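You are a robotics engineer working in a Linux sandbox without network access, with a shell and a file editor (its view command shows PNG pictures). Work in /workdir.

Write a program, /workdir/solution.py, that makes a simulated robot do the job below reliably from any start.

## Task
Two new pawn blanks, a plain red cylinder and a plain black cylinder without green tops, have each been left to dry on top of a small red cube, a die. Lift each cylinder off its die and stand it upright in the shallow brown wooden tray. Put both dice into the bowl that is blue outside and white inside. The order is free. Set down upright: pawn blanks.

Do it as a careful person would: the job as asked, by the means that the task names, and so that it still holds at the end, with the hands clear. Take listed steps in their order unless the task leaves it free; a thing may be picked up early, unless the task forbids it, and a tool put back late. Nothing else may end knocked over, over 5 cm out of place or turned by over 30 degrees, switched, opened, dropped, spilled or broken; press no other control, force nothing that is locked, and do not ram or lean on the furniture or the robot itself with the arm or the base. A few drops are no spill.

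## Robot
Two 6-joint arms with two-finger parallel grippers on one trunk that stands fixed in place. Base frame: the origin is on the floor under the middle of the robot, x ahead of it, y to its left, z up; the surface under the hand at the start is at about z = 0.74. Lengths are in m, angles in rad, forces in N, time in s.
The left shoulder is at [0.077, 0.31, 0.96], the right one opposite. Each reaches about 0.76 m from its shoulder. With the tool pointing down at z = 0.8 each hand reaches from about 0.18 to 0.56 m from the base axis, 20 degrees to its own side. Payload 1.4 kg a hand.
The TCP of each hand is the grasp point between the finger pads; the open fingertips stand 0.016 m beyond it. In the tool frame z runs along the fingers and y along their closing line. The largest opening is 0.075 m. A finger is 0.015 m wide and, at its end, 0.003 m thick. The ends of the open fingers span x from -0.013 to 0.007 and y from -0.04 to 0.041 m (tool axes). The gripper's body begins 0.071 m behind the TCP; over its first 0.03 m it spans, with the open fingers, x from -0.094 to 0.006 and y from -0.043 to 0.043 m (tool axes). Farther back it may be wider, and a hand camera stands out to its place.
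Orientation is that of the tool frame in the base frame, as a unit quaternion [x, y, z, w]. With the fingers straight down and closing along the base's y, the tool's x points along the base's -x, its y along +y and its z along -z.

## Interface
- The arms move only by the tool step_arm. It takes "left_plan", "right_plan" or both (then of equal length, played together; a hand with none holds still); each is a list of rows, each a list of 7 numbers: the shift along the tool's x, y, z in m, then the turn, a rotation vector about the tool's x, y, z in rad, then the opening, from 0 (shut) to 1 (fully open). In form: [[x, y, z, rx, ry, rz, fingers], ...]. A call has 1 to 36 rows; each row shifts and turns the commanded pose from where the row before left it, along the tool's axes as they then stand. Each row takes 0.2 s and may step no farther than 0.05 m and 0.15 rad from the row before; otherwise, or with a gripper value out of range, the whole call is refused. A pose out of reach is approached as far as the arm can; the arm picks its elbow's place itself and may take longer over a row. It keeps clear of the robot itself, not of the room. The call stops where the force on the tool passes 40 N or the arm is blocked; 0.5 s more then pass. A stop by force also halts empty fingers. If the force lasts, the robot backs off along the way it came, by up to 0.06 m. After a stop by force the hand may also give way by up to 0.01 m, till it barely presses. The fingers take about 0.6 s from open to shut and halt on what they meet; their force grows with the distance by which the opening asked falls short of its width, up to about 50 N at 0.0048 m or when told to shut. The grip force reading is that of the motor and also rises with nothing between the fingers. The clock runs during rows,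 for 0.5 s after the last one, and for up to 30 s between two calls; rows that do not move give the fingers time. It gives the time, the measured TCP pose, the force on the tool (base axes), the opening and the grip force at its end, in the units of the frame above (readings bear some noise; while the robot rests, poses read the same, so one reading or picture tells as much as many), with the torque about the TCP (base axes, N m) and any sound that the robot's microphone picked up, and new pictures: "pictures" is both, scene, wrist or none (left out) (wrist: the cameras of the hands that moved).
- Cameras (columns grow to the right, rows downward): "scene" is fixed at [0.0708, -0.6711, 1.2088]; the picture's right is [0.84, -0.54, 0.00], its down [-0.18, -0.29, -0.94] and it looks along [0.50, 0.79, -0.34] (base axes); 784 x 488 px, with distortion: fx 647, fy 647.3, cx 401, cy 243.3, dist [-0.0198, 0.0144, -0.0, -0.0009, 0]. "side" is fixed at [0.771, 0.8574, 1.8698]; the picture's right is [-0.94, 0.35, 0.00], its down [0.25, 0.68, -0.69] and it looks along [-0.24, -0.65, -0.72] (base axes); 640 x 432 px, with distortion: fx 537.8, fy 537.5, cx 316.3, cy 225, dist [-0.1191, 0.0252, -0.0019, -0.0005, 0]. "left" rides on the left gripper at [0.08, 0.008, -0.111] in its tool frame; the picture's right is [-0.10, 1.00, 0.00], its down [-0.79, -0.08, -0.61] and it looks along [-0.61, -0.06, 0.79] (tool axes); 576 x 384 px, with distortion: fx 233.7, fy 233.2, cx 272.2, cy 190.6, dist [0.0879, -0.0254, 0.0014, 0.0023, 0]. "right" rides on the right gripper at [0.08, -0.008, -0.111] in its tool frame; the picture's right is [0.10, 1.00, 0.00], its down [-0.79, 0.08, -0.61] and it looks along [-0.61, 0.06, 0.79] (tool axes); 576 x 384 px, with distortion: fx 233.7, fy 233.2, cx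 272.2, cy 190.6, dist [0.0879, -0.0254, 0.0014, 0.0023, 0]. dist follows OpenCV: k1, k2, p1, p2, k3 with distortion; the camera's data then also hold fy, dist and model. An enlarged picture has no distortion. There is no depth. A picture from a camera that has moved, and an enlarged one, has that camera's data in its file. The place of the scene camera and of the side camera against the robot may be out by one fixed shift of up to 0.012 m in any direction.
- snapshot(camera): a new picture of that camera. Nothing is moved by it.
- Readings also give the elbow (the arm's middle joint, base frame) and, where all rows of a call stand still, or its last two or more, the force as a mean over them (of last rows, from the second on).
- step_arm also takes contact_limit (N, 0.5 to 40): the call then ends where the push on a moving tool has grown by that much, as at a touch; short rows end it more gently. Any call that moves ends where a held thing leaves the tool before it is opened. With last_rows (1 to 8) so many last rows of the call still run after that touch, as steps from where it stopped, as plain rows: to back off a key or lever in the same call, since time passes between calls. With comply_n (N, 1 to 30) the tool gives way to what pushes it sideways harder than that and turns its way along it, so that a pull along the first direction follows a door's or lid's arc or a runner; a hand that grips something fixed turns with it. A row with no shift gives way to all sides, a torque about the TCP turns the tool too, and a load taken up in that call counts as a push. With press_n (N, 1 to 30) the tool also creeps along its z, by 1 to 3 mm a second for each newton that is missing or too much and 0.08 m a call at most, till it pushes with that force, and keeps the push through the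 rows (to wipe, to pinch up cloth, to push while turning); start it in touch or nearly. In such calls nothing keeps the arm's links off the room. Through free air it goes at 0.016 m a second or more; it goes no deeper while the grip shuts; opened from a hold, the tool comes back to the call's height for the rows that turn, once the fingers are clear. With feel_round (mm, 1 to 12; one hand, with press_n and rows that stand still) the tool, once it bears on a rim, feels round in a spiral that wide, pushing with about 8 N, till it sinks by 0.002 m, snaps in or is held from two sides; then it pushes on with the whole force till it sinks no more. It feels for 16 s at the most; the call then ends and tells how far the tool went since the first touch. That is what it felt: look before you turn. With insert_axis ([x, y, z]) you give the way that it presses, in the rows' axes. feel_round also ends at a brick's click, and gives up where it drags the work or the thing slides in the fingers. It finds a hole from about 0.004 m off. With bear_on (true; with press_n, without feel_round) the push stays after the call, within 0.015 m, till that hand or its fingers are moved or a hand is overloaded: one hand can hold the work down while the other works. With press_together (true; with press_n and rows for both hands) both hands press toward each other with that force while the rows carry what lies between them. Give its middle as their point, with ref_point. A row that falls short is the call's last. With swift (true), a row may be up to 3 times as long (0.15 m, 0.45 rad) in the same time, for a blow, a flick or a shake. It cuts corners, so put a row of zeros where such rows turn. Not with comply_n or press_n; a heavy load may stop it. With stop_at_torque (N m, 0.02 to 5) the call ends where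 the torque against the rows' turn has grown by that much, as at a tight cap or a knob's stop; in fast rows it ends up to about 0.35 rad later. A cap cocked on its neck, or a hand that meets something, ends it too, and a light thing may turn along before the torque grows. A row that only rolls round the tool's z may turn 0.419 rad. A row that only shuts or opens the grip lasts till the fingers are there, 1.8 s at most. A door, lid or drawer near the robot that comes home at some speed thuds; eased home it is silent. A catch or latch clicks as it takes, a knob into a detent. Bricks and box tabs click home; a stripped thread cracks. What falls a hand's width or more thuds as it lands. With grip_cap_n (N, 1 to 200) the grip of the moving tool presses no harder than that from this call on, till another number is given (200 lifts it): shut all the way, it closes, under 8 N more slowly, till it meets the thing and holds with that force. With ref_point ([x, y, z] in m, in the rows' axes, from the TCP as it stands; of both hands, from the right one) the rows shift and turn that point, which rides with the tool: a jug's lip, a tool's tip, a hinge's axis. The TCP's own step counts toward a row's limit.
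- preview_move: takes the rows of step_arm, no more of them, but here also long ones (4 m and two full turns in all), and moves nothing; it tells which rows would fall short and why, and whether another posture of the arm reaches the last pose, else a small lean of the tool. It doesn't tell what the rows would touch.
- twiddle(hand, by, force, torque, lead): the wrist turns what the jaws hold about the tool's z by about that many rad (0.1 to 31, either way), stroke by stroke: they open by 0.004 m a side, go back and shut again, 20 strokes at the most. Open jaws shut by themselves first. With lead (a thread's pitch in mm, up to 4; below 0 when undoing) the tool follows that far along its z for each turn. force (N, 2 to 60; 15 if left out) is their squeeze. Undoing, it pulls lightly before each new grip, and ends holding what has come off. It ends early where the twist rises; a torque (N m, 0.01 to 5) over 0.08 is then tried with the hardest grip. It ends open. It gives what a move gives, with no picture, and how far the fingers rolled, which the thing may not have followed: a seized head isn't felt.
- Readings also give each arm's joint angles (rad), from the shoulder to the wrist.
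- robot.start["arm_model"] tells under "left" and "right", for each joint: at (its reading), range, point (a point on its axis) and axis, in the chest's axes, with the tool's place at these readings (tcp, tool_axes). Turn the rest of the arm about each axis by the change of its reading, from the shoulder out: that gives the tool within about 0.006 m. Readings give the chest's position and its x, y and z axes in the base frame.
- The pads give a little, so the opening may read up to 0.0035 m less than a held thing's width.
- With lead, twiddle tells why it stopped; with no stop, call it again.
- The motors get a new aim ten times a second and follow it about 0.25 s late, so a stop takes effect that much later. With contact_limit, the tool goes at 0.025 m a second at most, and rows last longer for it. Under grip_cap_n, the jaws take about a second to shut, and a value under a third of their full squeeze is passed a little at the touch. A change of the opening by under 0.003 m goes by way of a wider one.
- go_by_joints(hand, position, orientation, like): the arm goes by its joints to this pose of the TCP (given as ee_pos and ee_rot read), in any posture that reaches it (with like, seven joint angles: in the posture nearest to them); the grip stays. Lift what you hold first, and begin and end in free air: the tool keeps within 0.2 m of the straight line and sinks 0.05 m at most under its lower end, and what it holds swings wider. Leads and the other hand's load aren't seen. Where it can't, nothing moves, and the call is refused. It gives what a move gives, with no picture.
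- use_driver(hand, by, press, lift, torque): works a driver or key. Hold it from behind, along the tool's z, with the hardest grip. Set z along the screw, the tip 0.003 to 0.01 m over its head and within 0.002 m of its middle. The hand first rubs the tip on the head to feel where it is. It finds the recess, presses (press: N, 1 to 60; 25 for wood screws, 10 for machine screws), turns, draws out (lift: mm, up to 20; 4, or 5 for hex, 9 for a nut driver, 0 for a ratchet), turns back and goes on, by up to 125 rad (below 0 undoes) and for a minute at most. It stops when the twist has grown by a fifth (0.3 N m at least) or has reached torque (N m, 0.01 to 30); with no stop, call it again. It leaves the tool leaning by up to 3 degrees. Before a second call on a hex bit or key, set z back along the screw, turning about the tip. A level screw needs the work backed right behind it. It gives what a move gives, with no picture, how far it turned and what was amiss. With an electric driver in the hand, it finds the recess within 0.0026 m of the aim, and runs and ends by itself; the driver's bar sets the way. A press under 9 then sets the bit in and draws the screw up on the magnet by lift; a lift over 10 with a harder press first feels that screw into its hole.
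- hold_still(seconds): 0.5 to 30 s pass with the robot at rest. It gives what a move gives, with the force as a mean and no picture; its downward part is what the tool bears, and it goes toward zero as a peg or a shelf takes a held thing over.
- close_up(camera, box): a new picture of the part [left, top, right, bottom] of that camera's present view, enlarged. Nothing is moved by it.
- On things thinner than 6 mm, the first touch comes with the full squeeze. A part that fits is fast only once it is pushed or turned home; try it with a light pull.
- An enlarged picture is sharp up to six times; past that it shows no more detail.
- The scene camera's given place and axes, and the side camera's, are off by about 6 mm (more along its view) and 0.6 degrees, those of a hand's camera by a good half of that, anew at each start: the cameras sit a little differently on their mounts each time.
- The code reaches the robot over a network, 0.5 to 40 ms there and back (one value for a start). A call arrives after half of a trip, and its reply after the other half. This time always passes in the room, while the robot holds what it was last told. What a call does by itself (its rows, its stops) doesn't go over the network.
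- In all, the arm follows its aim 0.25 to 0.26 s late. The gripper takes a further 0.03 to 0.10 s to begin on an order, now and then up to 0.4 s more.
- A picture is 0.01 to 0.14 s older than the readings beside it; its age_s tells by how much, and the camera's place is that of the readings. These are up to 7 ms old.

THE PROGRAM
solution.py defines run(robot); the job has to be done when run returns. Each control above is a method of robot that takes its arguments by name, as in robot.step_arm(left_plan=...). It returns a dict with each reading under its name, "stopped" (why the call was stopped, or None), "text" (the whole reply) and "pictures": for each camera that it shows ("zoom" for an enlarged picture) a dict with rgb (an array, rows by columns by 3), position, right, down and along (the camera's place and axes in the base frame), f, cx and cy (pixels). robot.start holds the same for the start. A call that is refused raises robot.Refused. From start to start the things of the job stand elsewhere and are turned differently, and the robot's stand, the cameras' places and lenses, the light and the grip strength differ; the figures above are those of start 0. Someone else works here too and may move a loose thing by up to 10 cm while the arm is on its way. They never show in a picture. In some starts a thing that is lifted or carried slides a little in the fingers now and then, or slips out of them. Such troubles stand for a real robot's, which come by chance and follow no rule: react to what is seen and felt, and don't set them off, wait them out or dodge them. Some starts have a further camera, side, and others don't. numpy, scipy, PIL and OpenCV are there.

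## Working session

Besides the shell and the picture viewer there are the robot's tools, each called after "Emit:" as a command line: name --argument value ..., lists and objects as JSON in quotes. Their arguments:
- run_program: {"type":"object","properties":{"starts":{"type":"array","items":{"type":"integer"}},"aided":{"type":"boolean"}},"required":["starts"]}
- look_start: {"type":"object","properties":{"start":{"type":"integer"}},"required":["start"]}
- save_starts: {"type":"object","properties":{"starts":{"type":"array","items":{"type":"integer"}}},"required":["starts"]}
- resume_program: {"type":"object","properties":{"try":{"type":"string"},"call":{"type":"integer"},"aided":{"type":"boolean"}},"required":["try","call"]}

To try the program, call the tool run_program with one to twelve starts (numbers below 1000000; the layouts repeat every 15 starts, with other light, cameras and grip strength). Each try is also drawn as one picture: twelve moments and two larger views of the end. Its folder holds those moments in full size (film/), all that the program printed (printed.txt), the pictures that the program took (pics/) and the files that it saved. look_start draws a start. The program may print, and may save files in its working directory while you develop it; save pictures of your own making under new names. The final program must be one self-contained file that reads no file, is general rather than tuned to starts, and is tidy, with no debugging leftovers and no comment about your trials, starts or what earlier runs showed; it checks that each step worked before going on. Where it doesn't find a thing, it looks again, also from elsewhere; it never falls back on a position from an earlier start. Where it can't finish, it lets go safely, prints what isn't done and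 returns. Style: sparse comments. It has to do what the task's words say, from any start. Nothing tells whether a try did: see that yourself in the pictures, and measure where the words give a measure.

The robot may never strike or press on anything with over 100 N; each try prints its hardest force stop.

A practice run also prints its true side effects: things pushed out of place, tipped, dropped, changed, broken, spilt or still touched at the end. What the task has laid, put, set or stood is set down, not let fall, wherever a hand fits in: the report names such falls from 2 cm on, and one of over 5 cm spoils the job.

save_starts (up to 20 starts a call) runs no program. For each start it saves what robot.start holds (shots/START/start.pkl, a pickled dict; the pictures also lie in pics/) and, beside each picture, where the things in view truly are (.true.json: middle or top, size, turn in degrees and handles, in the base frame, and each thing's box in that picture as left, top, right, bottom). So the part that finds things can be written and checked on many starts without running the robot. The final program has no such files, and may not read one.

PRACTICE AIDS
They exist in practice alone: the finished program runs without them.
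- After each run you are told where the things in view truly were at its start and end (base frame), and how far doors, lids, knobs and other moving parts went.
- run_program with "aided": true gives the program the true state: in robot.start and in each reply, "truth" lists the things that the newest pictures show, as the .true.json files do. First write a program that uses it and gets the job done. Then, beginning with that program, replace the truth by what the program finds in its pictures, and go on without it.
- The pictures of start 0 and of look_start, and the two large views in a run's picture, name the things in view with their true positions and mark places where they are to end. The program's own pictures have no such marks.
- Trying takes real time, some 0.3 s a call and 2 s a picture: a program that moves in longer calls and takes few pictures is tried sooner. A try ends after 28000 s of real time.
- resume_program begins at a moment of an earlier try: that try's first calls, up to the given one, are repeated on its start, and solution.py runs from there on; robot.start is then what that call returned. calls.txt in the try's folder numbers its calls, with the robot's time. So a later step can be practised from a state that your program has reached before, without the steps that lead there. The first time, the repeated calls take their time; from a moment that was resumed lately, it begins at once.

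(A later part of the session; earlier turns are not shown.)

```bash
cd /workdir && cat parts/c_view.py parts/d_fit.py
```

```text
def ramp(value, low, high):
    return np.clip((value - low) / (high - low), 0, 1)


def hull(points):
    return cv2.convexHull(points.astype(np.float32), returnPoints=False)[:, 0]


class View:
    """A picture with its camera, and its colours measured against the table's."""

    def __init__(self, name, picture, arm=None, whole=None):
        self.name, self.arm = name, arm
        self.rgb = cv2.GaussianBlur(picture["rgb"].astype(np.float32), (0, 0), 0.8)
        self.size = np.array(self.rgb.shape[1::-1])
        self.place, self.axes = camera_of(picture)
        self.focal = np.array([picture["f"], picture.get("fy", picture["f"])])
        self.centre = np.array([picture["cx"], picture["cy"]])
        self.dist = np.array(picture.get("dist", np.zeros(5)), float)
        self.tool = arm.reading if arm else (self.place, np.eye(3))
        self.width = arm.width if arm else 0.0
        self.mount = arm.mount if arm else np.zeros(3)
        self.error = arm.error if arm else np.zeros(6)
        self.covariance = arm.covariance if arm else np.diag(np.array([0.008] * 3 + [0.6 * DEG] * 3) ** 2)
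        logs = np.log(self.rgb + 8)
        tones = np.dstack([logs[..., 0] - logs[..., 1], logs[..., 1] - logs[..., 2], logs.max(axis=2)])
        self.table = self.table_tone(tones) if whole is None else whole.table
        warm, yellow, light = np.moveaxis(tones - self.table.astype(np.float32), 2, 0)
        light = np.exp(light)
        wood = ramp(warm, -0.11, -0.06) * ramp(warm, 0.5, 0.36) * ramp(yellow, -0.22, -0.12) * ramp(light, 0.22, 0.32)
        red = ramp(warm, 0.4, 0.7)
        black = ramp(light, 0.3, 0.2) * (1 - red)
        blue = ramp(yellow, -0.45, -0.65) * ramp(warm, -0.2, -0.35)
        white = ramp(yellow, -0.1, -0.19) * ramp(warm, -0.03, -0.09) * ramp(light, 0.35, 0.5)
        other = (1 - wood) * ramp(light, 0.75, 0.55) * (1 - blue)
        reddish = 0.65 * ramp(warm, 0.07, 0.22) + 0.35 * red
        self.cues = {
            "red": np.maximum(reddish, 0.7 * other) * (1 - black * ramp(warm, 0.3, 0.15)),
            "black": np.maximum(black, 0.7 * other * ramp(warm, 0.3, 0.1)),
            "tray": ramp(warm, 0.02, 0.12) * ramp(warm, 0.6, 0.4) * ramp(light, 0.2, 0.3) * ramp(yellow, -0.35, -0.25),
            "bowl": np.maximum(blue, white),
        }
        self.masks = {"red": red > 0.5, "reddish": warm > 0.18, "black": black > 0.5, "blue": blue > 0.5,
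                      "white": white > 0.5, "wood": wood > 0.5}
        self.hand = self.hidden()

    def learn(self, error, covariance):
        self.error, self.covariance = error, covariance
        if self.arm:
            self.arm.error, self.arm.covariance = error, covariance

    def cue(self, name, scale):
        """The red cue comes with the pips of a die closed over."""
        if name != "red":
            return self.cues[name]
        radius = min(int(0.0017 * scale + 0.5), 12)
        if radius not in self.cues:
            self.cues[radius] = cv2.morphologyEx(self.cues[name].astype(np.float32), cv2.MORPH_CLOSE, disc(radius))
        return self.cues[radius]

    def table_tone(self, tones):
        grid = np.stack(np.meshgrid(np.linspace(0.25, 0.8, 40), np.linspace(-0.4, 0.4, 50), TABLE), -1).reshape(-1, 3)
        pixels = self.pixels(grid)
        pixels = pixels[self.inside(pixels)].astype(int)
        found = tones[pixels[:, 1], pixels[:, 0]]
        found = found[(np.abs(found[:, 0] - 0.17) < 0.15) & (np.abs(found[:, 1] - 0.32) < 0.2) & (found[:, 2] > 4.4)]
        if len(found) < 20:
            return np.array([0.17, 0.29, 5.3])
        found = found[found[:, 0] < np.percentile(found[:, 0], 25) + 0.05]
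        return np.median(found, axis=0)

    def camera(self, error=None):
        error = self.error if error is None else error
        tcp, axes = self.tool
        spin = turn(error[3:])
        return tcp + error[:3] + spin @ (self.place + axes @ self.mount - tcp), self.axes @ spin.T

    def flat(self, points, error=None):
        place, axes = self.camera(error)
        seen = (np.atleast_2d(points) - place) @ axes.T
        return seen[:, :2] / np.maximum(seen[:, 2:], 0.005)

    def distort(self, flat):
        k1, k2, p1, p2, _ = self.dist
        x, y = flat.T
        r = np.minimum(x * x + y * y, 2.5)
        gain = 1 + k1 * r + k2 * r * r
        bent = np.stack([x * gain + 2 * p1 * x * y + p2 * (r + 2 * x * x), y * gain + p1 * (r + 2 * y * y) + 2 * p2 * x * y], 1)
        return bent * self.focal + self.centre

    def pixels(self, points, error=None):
        return self.distort(self.flat(points, error))

    def rays(self, pixels):
        pixels = np.atleast_2d(pixels)
        flat = (pixels - self.centre) / self.focal
        for _ in range(8):
            flat = flat + (pixels - self.distort(flat)) / self.focal
        return np.c_[flat, np.ones(len(flat))] @ self.camera()[1]

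    def on_plane(self, pixels, height):
        place, rays = self.camera()[0], self.rays(pixels)
        return place + rays * ((height - place[2]) / np.minimum(rays[:, 2], -0.02))[:, None]

    def scale(self, point):
        place, axes = self.camera()
        return self.focal[0] / max((point - place) @ axes[2], 0.02)

    def inside(self, pixels, margin=2):
        return ((pixels >= margin) & (pixels <= self.size - 1 - margin)).all(axis=-1)

    def from_tool(self, points):
        tcp, axes = self.tool
        return tcp + self.error[:3] + np.asarray(points) @ (turn(self.error[3:]) @ axes).T

    def silhouette(self, points, error=None):
        flat = self.flat(points, error)
        corners = flat[hull(flat)]
        steps = np.linspace(0, 1, 6, endpoint=False)[:, None, None]
        line = (corners + steps * (np.roll(corners, -1, 0) - corners)).swapaxes(0, 1).reshape(-1, 2)
        mask = np.zeros(self.rgb.shape[:2], np.uint8)
        cv2.fillPoly(mask, [np.clip(self.distort(line) * 8, -8e4, 8e4).round().astype(np.int32)], 1, shift=3)
        return mask > 0

    def hidden(self):
        """Pixels that the hand itself covers."""
        mask = np.zeros(self.rgb.shape[:2], bool)
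        if self.arm:
            for side in (-1, 1):
                for pair in zip(FINGER, FINGER[1:]):
                    box = [(x, side * (self.width / 2 + y), z) for z, front, back, thick in pair
                           for x in (front, back + 0.001) for y in (-0.0005, thick + 0.0015)]
                    mask |= self.silhouette(self.from_tool(box))
            mask |= self.silhouette(self.from_tool([(x, y, z) for x in (-0.094, 0.012) for y in (-0.06, 0.06) for z in (-0.055, -0.11)]))
        return mask

    def fingertips(self):
        """Where the two fingertips show, or None if the background hides one."""
        found = []
        for side in (-1, 1):
            tip = FINGERTIP * [1, side, 1] + [0, side * self.width / 2, 0]
            here, ahead = self.pixels(self.from_tool([tip, tip + [0.0008, 0, 0.0006]]))
            span = np.arange(-110, 111) / 10
            across = (ahead - here) @ [[0, 1], [-1, 0]]
            grid = here - span[:, None, None] * (ahead - here) + span[None, :, None] * across
            light = sample(self.rgb.max(axis=2), grid)
            dim, bright = np.percentile(light, [2, 60])
            dark = light < (dim + bright) / 2
            count, labels, stats, _ = cv2.connectedComponentsWithStats(dark.astype(np.uint8))
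            if count < 2 or not self.inside(grid).all():
                return None
            best = 1 + np.argmax(stats[1:, 4])
            top = stats[best, 1]
            if not 0 < top < 180 or top + stats[best, 3] < len(span):
                return None
            near, far = (np.nonzero(labels[top + depth] == best)[0] for depth in (12, 35))
            if not (15 < len(near) < 50 and len(near) <= len(far) < 75) or near[0] == 0 or near[-1] == len(span) - 1:
                return None
            found.append((tip, here - span[top] * (ahead - here) + span[near].mean() * across))
        return found

    def calibrate(self):
        """Find how the hand camera sits on its mount, from the open fingertips."""
        found = self.fingertips()
        if found:
            tips, pixels = map(np.array, zip(*found))

            def misses(mount):
                self.mount = mount
                return (self.pixels(self.from_tool(tips)) - pixels).ravel() / self.scale(self.from_tool(tips[0]))

            result = least_squares(lambda mount: 1000 * misses(mount), np.zeros(3))
            if np.abs(result.fun).max() < 0.6 and np.linalg.norm(result.x) < 0.025:
                self.arm.mount, self.arm.calibrated = result.x, True


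def sample(image, pixels):
    pixels = pixels.astype(np.float32)
    return cv2.remap(image.astype(np.float32, copy=False), pixels[..., 0], pixels[..., 1], cv2.INTER_LINEAR, borderMode=cv2.BORDER_REPLICATE)


def rings(profile, count=48):
    angles = np.linspace(0, 2 * np.pi, count, endpoint=False)
    return np.array([(r * np.cos(a), r * np.sin(a), z) for r, z in profile for a in angles])


def subdivide(line, count):
    steps = np.arange((len(line) - 1) * count + 1) / count
    return np.stack([np.interp(steps, np.arange(len(line)), column) for column in np.transpose(line)], 1)


def rounded_box(half, radius):
    ball = rings([(radius * np.cos(a), radius * np.sin(a)) for a in np.array([-90, -55, -20, 20, 55, 90]) * DEG], 12)
    ball = ball @ about(2, 15 * DEG)
    return ball + np.sign(ball.round(9)) * (np.array(half) - radius)


DIE_POINTS = rounded_box([DIE / 2] * 3, 0.0017)
PAWN_POINTS = rings([(PAWN_RADIUS, -PAWN_LENGTH / 2), (PAWN_RADIUS, PAWN_LENGTH / 2)])
TRAY_POINTS = rounded_box([*TRAY_HALF, TRAY_HEIGHT / 2], 0.003) + [0, 0, TRAY_HEIGHT / 2]
BOWL_POINTS = rings(BOWL_OUTSIDE)
BOWL_WALL = subdivide(np.array(BOWL_INSIDE), 5)


class Thing:
    """kind: tray, bowl, die, or a pawn that is stacked, standing or lying; pose: x, y, yaw; base: what it rests on."""

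    def __init__(self, kind, pose, colour="red", base=TABLE):
        self.kind, self.colour, self.base = kind, colour, base
        self.pose = np.array(pose, float)
        self.small = kind not in ("tray", "bowl")
        self.quality = 0.0
        self.sighting = None

    @property
    def foot(self):
        return np.array([self.pose[0], self.pose[1], self.base])

    @property
    def pawn(self):
        return self.small and self.kind != "die"

    def __str__(self):
        return f"{self.colour} pawn blank" if self.pawn else self.kind

    def gap(self, point):
        return np.linalg.norm(self.pose[:2] - point[:2])

    def local(self, points):
        return (points - self.foot) @ about(2, self.pose[2])

    def holds(self, point):
        """Whether this tray or bowl has the point within its walls."""
        if self.kind == "bowl":
            return self.gap(point) < 0.05
        return bool((np.abs(self.local(point)[:2]) < TRAY_HALF - TRAY_WALL).all())

    def distance(self, points):
        """From each point to the thing's surface; what lies under an overhang counts as touching."""
        local = self.local(points)
        radius, height = np.hypot(local[:, 0], local[:, 1]), local[:, 2]
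        if self.kind == "bowl":
            gaps = np.hypot(np.maximum(radius - BOWL_RADIUS, 0), np.maximum(height - BOWL_HEIGHT, 0))
            inner = radius < BOWL_WALL[-1, 0]
            radius, height = radius[inner], height[inner]
            gaps[inner] = np.hypot(radius[:, None] - BOWL_WALL[3:, 0], height[:, None] - BOWL_WALL[3:, 1]).min(axis=1)
            gaps[inner] *= np.sign(height - np.interp(radius, *BOWL_WALL.T))
            return gaps
        if self.kind == "tray":
            out = np.abs(local[:, :2]) - TRAY_HALF + TRAY_WALL / 2
            aside = np.abs(np.linalg.norm(np.maximum(out, 0), axis=1) + np.minimum(out.max(axis=1), 0)) - TRAY_WALL / 2
            over = height - TRAY_HEIGHT
        elif self.kind == "lying":
            aside, over = np.abs(local[:, 0]) - PAWN_LENGTH / 2, np.hypot(local[:, 1], height - PAWN_RADIUS) - PAWN_RADIUS
        else:
            aside = radius - (PAWN_RADIUS if self.kind == "standing" else 0.0105)
            over = height - {"die": DIE, "standing": PAWN_LENGTH, "stacked": DIE + PAWN_LENGTH}[self.kind]
        return np.hypot(np.maximum(aside, 0), np.maximum(over, 0)) + np.minimum(np.maximum(aside, over), 0)

    def parts(self):
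        """Convex parts in the thing's own frame, each with the colour cue that shows it."""
        die = (DIE_POINTS + [0, 0, DIE / 2], "red")
        return {
            "tray": [(TRAY_POINTS, "tray")],
            "bowl": [(BOWL_POINTS, "bowl")],
            "die": [die],
            "stacked": [(PAWN_POINTS + [0, 0, DIE + PAWN_LENGTH / 2], self.colour), die],
            "standing": [(PAWN_POINTS + [0, 0, PAWN_LENGTH / 2], self.colour)],
            "lying": [(PAWN_POINTS[:, ::-1] + [0, 0, PAWN_RADIUS], self.colour)],
        }[self.kind]

    def placed(self, points, pose=None):
        x, y, yaw = self.pose if pose is None else pose
        return points @ about(2, yaw).T + [x, y, self.base]

    def points(self):
        return self.placed(np.vstack([points for points, _ in self.parts()]))


def outline(view, points, world, error, count):
    """Evenly spread points on a convex part's silhouette, with their pixels and outward normals."""
    flat = view.flat(world, error)
    order = hull(flat)
    after = np.roll(order, -1)
    lengths = np.linalg.norm(flat[after] - flat[order], axis=1) + 1e-12
    ends = np.cumsum(lengths)
    along = (np.arange(count) + 0.5) / count * ends[-1]
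    edge = np.searchsorted(ends, along)
    share = (1 - (ends[edge] - along) / lengths[edge])[:, None]
    first, second = order[edge], after[edge]
    spots = world[first] + share * (world[second] - world[first])
    pixels = view.pixels(spots, error)
    tangents = view.pixels(spots + 0.01 * (world[second] - world[first]), error) - pixels
    normals = tangents[:, ::-1] * [1, -1] / (np.linalg.norm(tangents, axis=1, keepdims=True) + 1e-12)
    normals *= np.sign(((pixels - pixels.mean(axis=0)) * normals).sum(axis=1, keepdims=True))
    return points[first] + share * (points[second] - points[first]), pixels, normals


def edge_offsets(view, cue, pixels, normals, reach, gloss):
    """How far out along each normal the thing ends, and how clearly.

    Glossy sides mirror the table, so the sharp step of the edge may lie up to gloss beyond the end of the cue.
    """
    reach, gloss = 2 * int(reach), 2 * int(gloss) + 4
    steps = np.arange(-reach - gloss, reach + 7) / 2
    line = pixels[:, None] + steps[None, :, None] * normals[:, None]
    shown, colours = sample(cue, line), sample(view.rgb, line)
    at = np.arange(gloss, gloss + 2 * reach + 1)
    inside = np.max([shown[:, at - back] for back in range(2, gloss + 1, 2)], axis=0)
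    drop = inside - (shown[:, at + 2] + shown[:, at + 4] + shown[:, at + 6]) / 3
    change = np.linalg.norm(colours[:, at + 2] - colours[:, at - 2], axis=2)
    best = np.argmax(drop * change * (1 - 0.45 * (steps[at] / (reach / 2 + 1)) ** 2), axis=1)
    change *= np.abs(np.arange(len(at)) - best[:, None]) <= 3
    change = np.maximum(change - 0.6 * change.max(axis=1, keepdims=True), 0) + 1e-9 * (at == at[best][:, None])
    return change @ steps[at] / change.sum(axis=1), drop[np.arange(len(best)), best]


def disc(radius):
    return cv2.getStructuringElement(cv2.MORPH_ELLIPSE, (2 * int(radius) + 1,) * 2)


GLOSS = {"red": 0.002, "black": 0.0018, "tray": 0.001, "bowl": 0.005}


def fit(view, parts, place, start, mean, prior, reach, slop):
    """Fit place(points, x) to the picture's edges; x ends with the camera's error.

    Returns x, its covariance and the share of the visible outline that lies on an edge.
    """
    scale = view.scale(place(parts[0][0], start).mean(axis=0))
    noise = np.hypot(0.4, slop * scale)
    # One more unknown goes in front: how far blur moves all edges inward.
    x, mean = np.r_[BLUR, start], np.r_[BLUR, mean]
    stiffness = np.linalg.inv(block_diag(np.hypot(0.3, slop * scale / 2) ** 2, prior))
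    for wide in [w for w in reach * 0.7 ** np.arange(12) if w > 3 + noise] + [3 + noise] * 3:
        found, covered, total = [], view.hand, 0
        for points, cue in parts:
            world = place(points, x[1:])
            spots, pixels, normals = outline(view, points, world, x[-6:], 90)
            column, row = np.clip(pixels + 1.5 * normals, 0, view.size - 1).round().astype(int).T
            free = view.inside(pixels, 4) & ~covered[row, column]
            if len(parts) > 1 and not found:
                covered = covered | view.silhouette(world, x[-6:])
                if cue == parts[1][1]:
                    free &= ~view.silhouette(place(parts[1][0], x[1:]), x[-6:])[row, column]
            offsets, clear = edge_offsets(view, view.cue(cue, scale), pixels, normals, wide, GLOSS[cue] * scale)
            keep = free & (clear > 0.3)
            total += free.sum()
            found.append((spots[keep], pixels[keep] + offsets[keep, None] * normals[keep], normals[keep]))
        spots, edges, normals = (np.vstack(column) for column in zip(*found))
        if len(spots) < 10:
            return start, prior, 0.0

        def misses(x):
            return ((view.pixels(place(spots, x[1:]), x[-6:]) - edges) * normals).sum(axis=1) - x[0]

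        miss = misses(x)
        slope = np.stack([(misses(x + 1e-5 * unit) - miss) / 1e-5 for unit in np.eye(len(x))], 1)
        step, spread = np.zeros(len(x)), max(noise, wide / 3 - 0.65)
        for _ in range(3):
            weights = 1 / (1 + ((miss + slope @ step) / (1.5 * spread)) ** 2) / (8 * spread**2)
            covariance = np.linalg.inv(stiffness + slope.T @ (weights[:, None] * slope))
            step = covariance @ (stiffness @ (mean - x) - slope.T @ (weights * miss))
        x = x + step
    return x[1:], covariance[1:, 1:], np.exp(-0.5 * (misses(x) / (0.3 + 1.5 * noise)) ** 2).sum() / max(total, 45)
```

```bash
cd /workdir && cat parts/e_world.py parts/f_plan.py
```

```text
def blobs(view, mask, height, smallest, largest):
    """Patches of the mask that lie in the work area and have a fitting size in square metres."""
    count, labels, stats, middles = cv2.connectedComponentsWithStats(mask.astype(np.uint8))
    for label in np.nonzero(stats[1:, 4] >= 8)[0] + 1:
        spot = view.on_plane(middles[label], height)[0]
        if 0.15 < spot[0] < 0.88 and abs(spot[1]) < 0.5 and smallest < stats[label, 4] / view.scale(spot) ** 2 < largest:
            yield labels == label, middles[label], spot


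def centroid(mask):
    moments = cv2.moments(mask.astype(np.uint8))
    return np.array([moments["m10"], moments["m01"]]) / max(moments["m00"], 1)


def grown(mask, radius):
    return cv2.dilate(mask.astype(np.uint8), disc(radius)) > 0


def share(mask, region):
    return (mask & region).sum() / max(region.sum(), 1)


class World:
    """Where the tray, the bowl, the pawn blanks and the loose dice were last seen."""

    def __init__(self):
        self.tray = self.bowl = self.held = None
        self.pieces = []

    @property
    def things(self):
        return [thing for thing in (self.tray, self.bowl, *self.pieces) if thing]

    def floor(self, point):
        if self.tray and self.tray.holds(point):
            return TABLE + TRAY_FLOOR
        if self.bowl and self.bowl.holds(point):
            return TABLE + np.interp(self.bowl.gap(point) + DIE / 2, *BOWL_WALL.T)
        return TABLE

    def in_place(self, piece):
        if piece.pawn:
            return piece.kind == "standing" and self.tray.holds(piece.foot)
        return self.bowl.holds(piece.foot)

    def match(self, view, thing, reach, known=None):
        """Fit the thing from its present pose; known is where it was seen before, if it has stayed there."""
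        anchored = known is not None and known.gap(thing.foot) < 0.025
        mean = np.r_[known.pose[:2] if anchored else thing.pose[:2], thing.pose[2], view.error]
        prior = np.zeros((9, 9))
        prior[:3, :3] = np.diag([0.005 if anchored else 0.05] * 2 + [0.6]) ** 2
        prior[3:, 3:] = view.covariance
        x, covariance, met = fit(view, thing.parts(), lambda points, x: thing.placed(points, x[:3]),
                                 np.r_[thing.pose, view.error], mean, prior, reach, 0.00015 if thing.small else 0.0007)
        strain = (x - mean)[3:] @ np.linalg.solve(view.covariance, (x - mean)[3:])
        thing.pose, thing.sighting = x[:3], (x[3:], covariance[3:, 3:])
        thing.quality = met * np.exp(-max(strain - 6, 0) / 40)
        return thing

    def find_container(self, view, kind):
        known = getattr(self, kind)
        height = TABLE + (0.013 if kind == "tray" else 0.055)
        mask = (view.cues[kind] > 0.6) & ~view.hand
        mask = cv2.morphologyEx(mask.astype(np.uint8), cv2.MORPH_OPEN, disc(1))
        guesses = [known.pose] if known else []
        for blob, middle, spot in blobs(view, mask, height, 0.0015, 0.035):
            if kind == "bowl" and share(view.masks["blue"], blob) < 0.01:
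                continue
            rim = np.argwhere(blob & grown(~blob, 1))[:, ::-1]
            (x, y), sides, angle = cv2.minAreaRect(view.on_plane(rim, height)[:, :2].astype(np.float32))
            yaw = angle * DEG + (sides[0] < sides[1]) * np.pi / 2
            guesses += [(x, y, yaw + extra * DEG) for extra in ((0, 35, -35, 90) if kind == "tray" else (0,))]
        fits = []
        for pose in guesses:
            thing = Thing(kind, pose)
            self.match(view, thing, min(0.03 * view.scale(thing.foot), 50), known)
            body = view.silhouette(thing.points(), thing.sighting[0]) & ~view.hand
            ring = grown(body, 6) & ~grown(body, 2) & ~view.hand
            thing.quality *= min(1, 1.25 * share(mask > 0, body)) * min(1, 1.3 * share(mask == 0, ring))
            if kind == "bowl" and share(view.masks["blue"], body) < 0.01:
                thing.quality = 0
            fits.append(thing)
        best = max(fits, key=lambda thing: thing.quality, default=None)
        if best is None or best.quality < 0.55:
            return None
        view.learn(*best.sighting)
        if known:
            for piece in self.pieces:
                if known.holds(piece.foot):
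                    change = wrap(best.pose[2] - known.pose[2], np.pi) if kind == "tray" else 0.0
                    piece.pose = np.r_[best.pose[:2] + (about(2, change) @ (piece.foot - known.foot))[:2], piece.pose[2] + change]
        setattr(self, kind, best)
        return best

    def guesses(self, view, colour, blob, middle):
        """Each way a piece could make this patch of colour."""
        options = [(kind, colour) for kind in ("stacked", "standing", "lying")]
        for kind, shade in options + ([("die", "red"), ("stacked", "black")] if colour == "red" else []):
            for yaw in {"standing": (0,), "lying": range(0, 180, 20)}.get(kind, (0, 30, 60)):
                thing = Thing(kind, [0, 0, yaw * DEG], shade)
                points = np.vstack([points for points, cue in thing.parts() if cue == colour])
                height = (points[:, 2].min() + points[:, 2].max()) / 2
                for _ in range(2):
                    thing.pose[:2] = view.on_plane(middle, thing.base + height)[0, :2]
                    thing.base = self.floor(thing.foot)
                shown = view.silhouette(thing.placed(points)) & ~view.hand
                overlap = (shown & blob).sum() / (shown | blob).sum()
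                if overlap > 0.35 and (kind != "stacked" or thing.base == TABLE):
                    yield overlap, thing

    def find_pieces(self, view, around=None):
        found = []
        for colour in ("red", "black"):
            mask = view.masks[colour] & ~view.hand
            for blob, middle, spot in blobs(view, mask, TABLE + 0.018, 0.00005, 0.0014):
                if spot[0] > 0.78 or around and around.gap(spot) > 0.045:
                    continue
                blob = cv2.morphologyEx(blob.astype(np.uint8), cv2.MORPH_CLOSE, disc(min(0.002 * view.scale(spot), 12))) > 0
                tried = []
                for _, thing in sorted(self.guesses(view, colour, blob, centroid(blob)), key=lambda guess: -guess[0]):
                    if tried.count((thing.kind, thing.colour)) < (2 if thing.kind == "lying" else 3):
                        tried.append((thing.kind, thing.colour))
                        found.append(self.judge(view, thing))
        chosen = []
        for thing in sorted(found, key=lambda thing: -thing.quality):
            body = view.silhouette(thing.points(), thing.sighting[0])
            if thing.quality > 0.42 and all(share(taken, body) < 0.4 and share(body, taken) < 0.4 for _, taken in chosen):
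                chosen.append((thing, body))
        return [thing for thing, _ in chosen]

    def judge(self, view, thing):
        """Fit a guess, and rate it by its edges, its colours and the plain ground around it."""
        known, scale = self.same_as(thing), view.scale(thing.foot)
        self.match(view, thing, max(0.0035 * scale, 3), known)
        body = np.zeros_like(view.hand)
        for points, colour in thing.parts():
            part = view.silhouette(thing.placed(points), thing.sighting[0]) & ~body
            own = view.masks["reddish" if body.any() else colour]
            body |= part
            thing.quality *= min(1, 1.8 * share(own, part & ~view.hand))
            thing.quality *= (1 - share(view.masks["black" if colour == "red" else "red"] & ~own, part & ~view.hand)) ** 0.5
        ring = grown(body, min(0.003 * scale + 2, 15)) & ~grown(body, 0.0004 * scale + 1) & ~view.hand
        plain = view.masks["wood"] | (view.masks["white"] & bool(self.bowl and self.bowl.holds(thing.foot)))
        thing.quality *= (1 - share(view.masks["red"] | view.masks["black"], ring)) ** 2 * min(1, 0.25 + share(plain, ring))
        thing.quality *= 1.0 if known else 0.96
        return thing

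    def same_as(self, thing):
        """The known piece that a sighting shows unchanged, if there is one."""
        like = [piece for piece in self.pieces
                if (piece.kind, piece.colour) == (thing.kind, thing.colour) and piece.gap(thing.foot) < 0.025]
        return min(like, key=lambda piece: piece.gap(thing.foot), default=None)

    def note(self, thing, taken=()):
        """Enter a sighting, in place of what it contradicts; returns the piece as it is now kept."""
        if thing.pawn:
            known = next((piece for piece in self.pieces if piece.pawn and piece.colour == thing.colour), None)
            if known in taken or self.held and self.held.pawn and self.held.colour == thing.colour:
                return None
        else:
            dice = [piece for piece in self.pieces if piece.kind == "die" and piece not in taken]
            known = min(dice, key=lambda piece: piece.gap(thing.foot), default=None)
            if self.dice() < 2 and (known is None or known.gap(thing.foot) > 0.02):
                known = None
            elif known is None or known.gap(thing.foot) > 0.14:
                return None
        if known is None:
            self.pieces.append(known := thing)
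        vars(known).update(vars(thing))
        if known.kind == "stacked" and self.dice() > 2:
            self.pieces.remove(min((piece for piece in self.pieces if piece.kind == "die"), key=lambda die: die.gap(known.foot), default=known))
        return known

    def dice(self):
        return sum(piece.kind in ("die", "stacked") for piece in (*self.pieces, self.held) if piece)

    def missing(self):
        colours = [piece.colour for piece in (*self.pieces, self.held) if piece and piece.pawn]
        return ([kind for kind in ("tray", "bowl") if getattr(self, kind) is None] + ["die"] * (2 - self.dice())
                + [f"{colour} pawn blank" for colour in ("red", "black") if colour not in colours])


def hand_points(opening):
    fingers = [(x, side * (opening / 2 + y), z) for z, front, back, thick in subdivide(np.array(FINGER), 3)
               for x in np.linspace(front, back, 4) for y in (0, thick) for side in (-1, 1)]
    body = [(x, y, z) for x in (-0.094, -0.04, 0.007) for y in np.linspace(-0.043, 0.043, 5) for z in (-0.071, -0.085, -0.1)]
    bracket = [(x, y, -0.107) for x in (0.025, 0.045, 0.065) for y in (-0.025, 0, 0.025)]
    camera = [(0.087 + 0.02 * np.cos(a), y, -0.12 + 0.02 * np.sin(a)) for a in np.arange(8) * np.pi / 4 for y in (-0.025, 0, 0.025)]
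    return np.array(fingers + body + bracket + camera)


HAND = {opening: hand_points(opening) for opening in (0.046, 0.036, RELEASE_OPENING)}


def room(things, points):
    return min((thing.distance(points).min() for thing in things), default=1.0)


def awkwardness(arm, position, axes, hand, things):
    """What it costs to have the hand in this pose: nothing with ample reach and clearance."""
    spare = arm.spare(position, axes)
    if spare < 0.005:
        return np.inf
    points = position + hand @ axes.T
    gaps = [(points[hand[:, 2] < -0.03, 2].min() - TABLE, 16)]
    gaps += [(thing.distance(points).min(), 4 if thing.kind == "die" else 16) for thing in things if thing.gap(position) < 0.26]
    if min(gaps)[0] < -0.002:
        return np.inf
    return sum(weight * max(1 - gap / 0.02, 0) ** 3 for gap, weight in gaps) + max(1 - spare / 0.02, 0)


def cheapest(options, extra):
    """The best of the options, each a cost and details; extra(*details) adds to the cost."""
    best = np.inf, None
    for cost, *details in sorted(options, key=lambda option: option[0]):
        if cost >= best[0]:
            break
        cost += extra(*details)
        if cost < best[0]:
            best = cost, details
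    return best


def grasp_pose(piece, heading, tilt):
    """The fingertips on either side of the piece, a little above what it rests on."""
    axes = tool_axes(heading, tilt)
    upright = piece.kind in ("stacked", "standing")
    position = piece.foot - axes @ ((-0.002, 0, 0.006) if upright else (-0.001, 0, 0.011))
    if piece.kind == "lying" and abs(wrap(heading - piece.pose[2], np.pi)) < 45 * DEG:
        position -= 0.004 * level(heading)
    tips = {"stacked": DIE + 0.007, "standing": 0.007, "lying": 0.0035, "die": 0.004}[piece.kind]
    position[2] = piece.base + tips - min(axes[2] @ (x, 0, 0.016) for x in (-0.006, 0.006))
    return position, axes


class Grip:
    """How a piece sits in a hand: its middle and its axes in the tool frame."""

    def __init__(self, arm, piece, position, axes):
        self.arm, self.piece = arm, piece
        self.shape = PAWN_POINTS if piece.pawn else DIE_POINTS
        heading = attitude(axes)[0]
        height = {"stacked": DIE + PAWN_LENGTH / 2, "standing": PAWN_LENGTH / 2, "lying": PAWN_RADIUS, "die": DIE / 2}[piece.kind]
        self.middle = (piece.foot + height * UP - position) @ axes * [1, 0, 1]
        self.by_ends = piece.kind == "lying" and abs(wrap(heading - piece.pose[2], np.pi)) > 45 * DEG
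        own = np.eye(3) if piece.kind != "lying" else about(0 if self.by_ends else 1, np.pi / 2)
        self.axes = axes.T @ about(2, heading) @ own
        self.width = PAWN_LENGTH if self.by_ends else 2 * PAWN_RADIUS if piece.pawn else DIE

    @property
    def points(self):
        return self.shape @ self.axes.T + self.middle

    @property
    def upright(self):
        """The tool's tilt at which the piece stands upright."""
        return wrap(np.arctan2(self.axes[0, 2], self.axes[2, 2]), np.pi)

    @property
    def opening(self):
        return 0.046 if self.by_ends else RELEASE_OPENING

    def holding(self):
        return self.width - 0.0045 < self.arm.width < self.width + 0.0025

    def resting(self, spot, heading, tilt):
        """The tool's pose with the piece set down on the spot."""
        axes = tool_axes(heading, tilt)
        position = spot - axes @ self.middle
        position[2] = spot[2] - (self.points @ axes[2]).min()
        return position, axes


def plan_release(world, grip, ground, kind):
    """Cost and (spot, heading, tilt) for leaving the held piece as kind on the ground: tray, bowl or table."""
    arm, container = grip.arm, getattr(world, ground, None)
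    others = [piece for piece in world.pieces if piece is not grip.piece]
    if ground == "tray":
        spots = [((abs(u) - 0.031) ** 2 / 0.02**2 + (v / 0.018) ** 2, container.placed(np.array([u, v, TRAY_FLOOR])))
                 for u in (-0.042, -0.031, -0.016, 0, 0.016, 0.031, 0.042) for v in (-0.022, -0.012, 0, 0.012, 0.022)]
    elif ground == "bowl":
        spots = [(abs(out - 0.013) / 0.02 + drop / 0.002, container.foot + out * level(angle) + (BOWL_INSIDE[0][1] + drop) * UP)
                 for out in (0, 0.013, 0.02) for angle in arm.links.bearing(container.foot) + np.arange(8 if out else 1) * np.pi / 4
                 for drop in (0, 0.008, 0.016, 0.03)]
    else:
        spots = [(3 * np.linalg.norm([x - 0.38, y - 0.12 * arm.sign]), np.array([x, y, TABLE]))
                 for x in np.arange(0.32, 0.47, 0.035) for y in np.arange(-0.24, 0.25, 0.04)]
        spots = [(cost, spot) for cost, spot in spots if room([world.tray, world.bowl, *others], spot[None] + 0.02 * UP) > 0.055]
    if kind == "standing":
        tilts = [] if grip.by_ends else [((lean / 5) ** 2, grip.upright + lean * DEG) for lean in (0, 3, -3, 6, -6, 10, -10, 14, -14)]
    elif kind == "lying" and not grip.by_ends:
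        tilts = [(0, wrap(grip.upright + np.pi / 2, np.pi))]
    else:
        tilts = [(abs(wrap(tilt * DEG - grip.upright, np.pi / 2)), tilt * DEG) for tilt in range(18, 48, 4)] + [(0, grip.upright)]
    swings = {"table": np.arange(-100, 101, 20), "tray": np.arange(-45, 46, 15), "bowl": np.arange(-25, 26, 25)}[ground] * DEG
    wanted = np.pi / 2 * grip.by_ends
    options = []
    for cost, spot in spots:
        # The far side is filled first, so that the hand need not reach over anything later.
        cost += 6 * (0.05 - (spot - container.foot) @ level(arm.links.bearing(spot))) if container else 0
        cost += sum(8 * max(1 - piece.distance(spot[None] + 0.01 * UP)[0] / 0.032, 0) ** 2 * (piece.pawn or piece.gap(spot) < 0.021) for piece in others)
        for swing in swings:
            turned = (abs(swing) - wanted) ** 2 * (4 if kind == "lying" else 0.3 if ground == "table" else 1.5)
            options += [(cost + turned + leaning, spot, arm.links.bearing(spot) + swing, tilt) for leaning, tilt in tilts]
    hand, things = HAND[grip.opening], [world.tray, world.bowl, *others]
    return cheapest(options, lambda *place: awkwardness(arm, *grip.resting(*place), hand, things))


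def plan_delivery(world, grip):
    """Cost, ground, kind and place: where the piece belongs or, if the grip won't do for that, a spot to take it anew."""
    ways = [(0, "bowl", "die")] if not grip.piece.pawn else [(0, "tray", "standing"), (12, "table", "standing"), (24, "table", "lying")]
    best = np.inf, None, None, None
    for extra, ground, kind in ways:
        if extra < best[0]:
            cost, place = plan_release(world, grip, ground, kind)
            if cost + extra < best[0]:
                best = cost + extra, ground, kind, place
    return best


def plan_grasp(world, arms, piece):
    """Cost and (arm, heading, tilt, opening), with an eye to the delivery."""
    options, deliveries = [], {}
    for arm in arms:
        bearing = arm.links.bearing(piece.foot)
        if piece.kind in ("stacked", "standing"):
            headings = [(0, bearing + swing * DEG) for swing in range(-90, 91, 15)]
        else:
            headings = [((skew / 12) ** 2, piece.pose[2] + (quarter + skew) * DEG) for quarter in range(0, 360, 90) for skew in (-12, -6, 0, 6, 12)]
        for cost, heading in headings:
            swing = wrap(heading - bearing)
            cost += swing**2 + 0.4 * (arm is not arms[0]) + 4 * np.linalg.norm((piece.foot - arm.links.base)[:2])
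            options += [(cost + ((tilt - 30) / 14) ** 2 + narrow, arm, bearing + swing, tilt * DEG, opening)
                        for tilt in range(18, 49, 3) for narrow, opening in ((0, 0.046), (0.8, 0.036)) if abs(swing) < 1.9]
    things = [thing for thing in world.things if thing is not piece]

    def extra(arm, heading, tilt, opening):
        pose = grasp_pose(piece, heading, tilt)
        cost = awkwardness(arm, *pose, HAND[opening], things)
        grip = Grip(arm, piece, *pose)
        if cost == np.inf or opening < grip.width + 0.012:
            return np.inf
        key = arm, piece.pawn and tilt, grip.by_ends
        if key not in deliveries:
            deliveries[key] = plan_delivery(world, grip)[0]
        return cost + deliveries[key]

    return cheapest(options, extra)


def route(arm, position, axes, height):
    """Poses that lead straight up to the height and then across to the goal, or to the point above it."""
    (here, now), (heading, tilt) = arm.pose, attitude(axes)
    first = np.r_[here[:2], max(here[2], height), attitude(now)]
    last = np.r_[position[:2], max(position[2], height), heading, tilt]
    count = int(max(np.linalg.norm((last - first)[:3]) / 0.03, np.abs(last - first)[3:].max() / 0.14)) + 1
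    return [arm.within_reach(way[:3], tool_axes(*way[3:])) for way in np.linspace(first, last, count + 1)]
```

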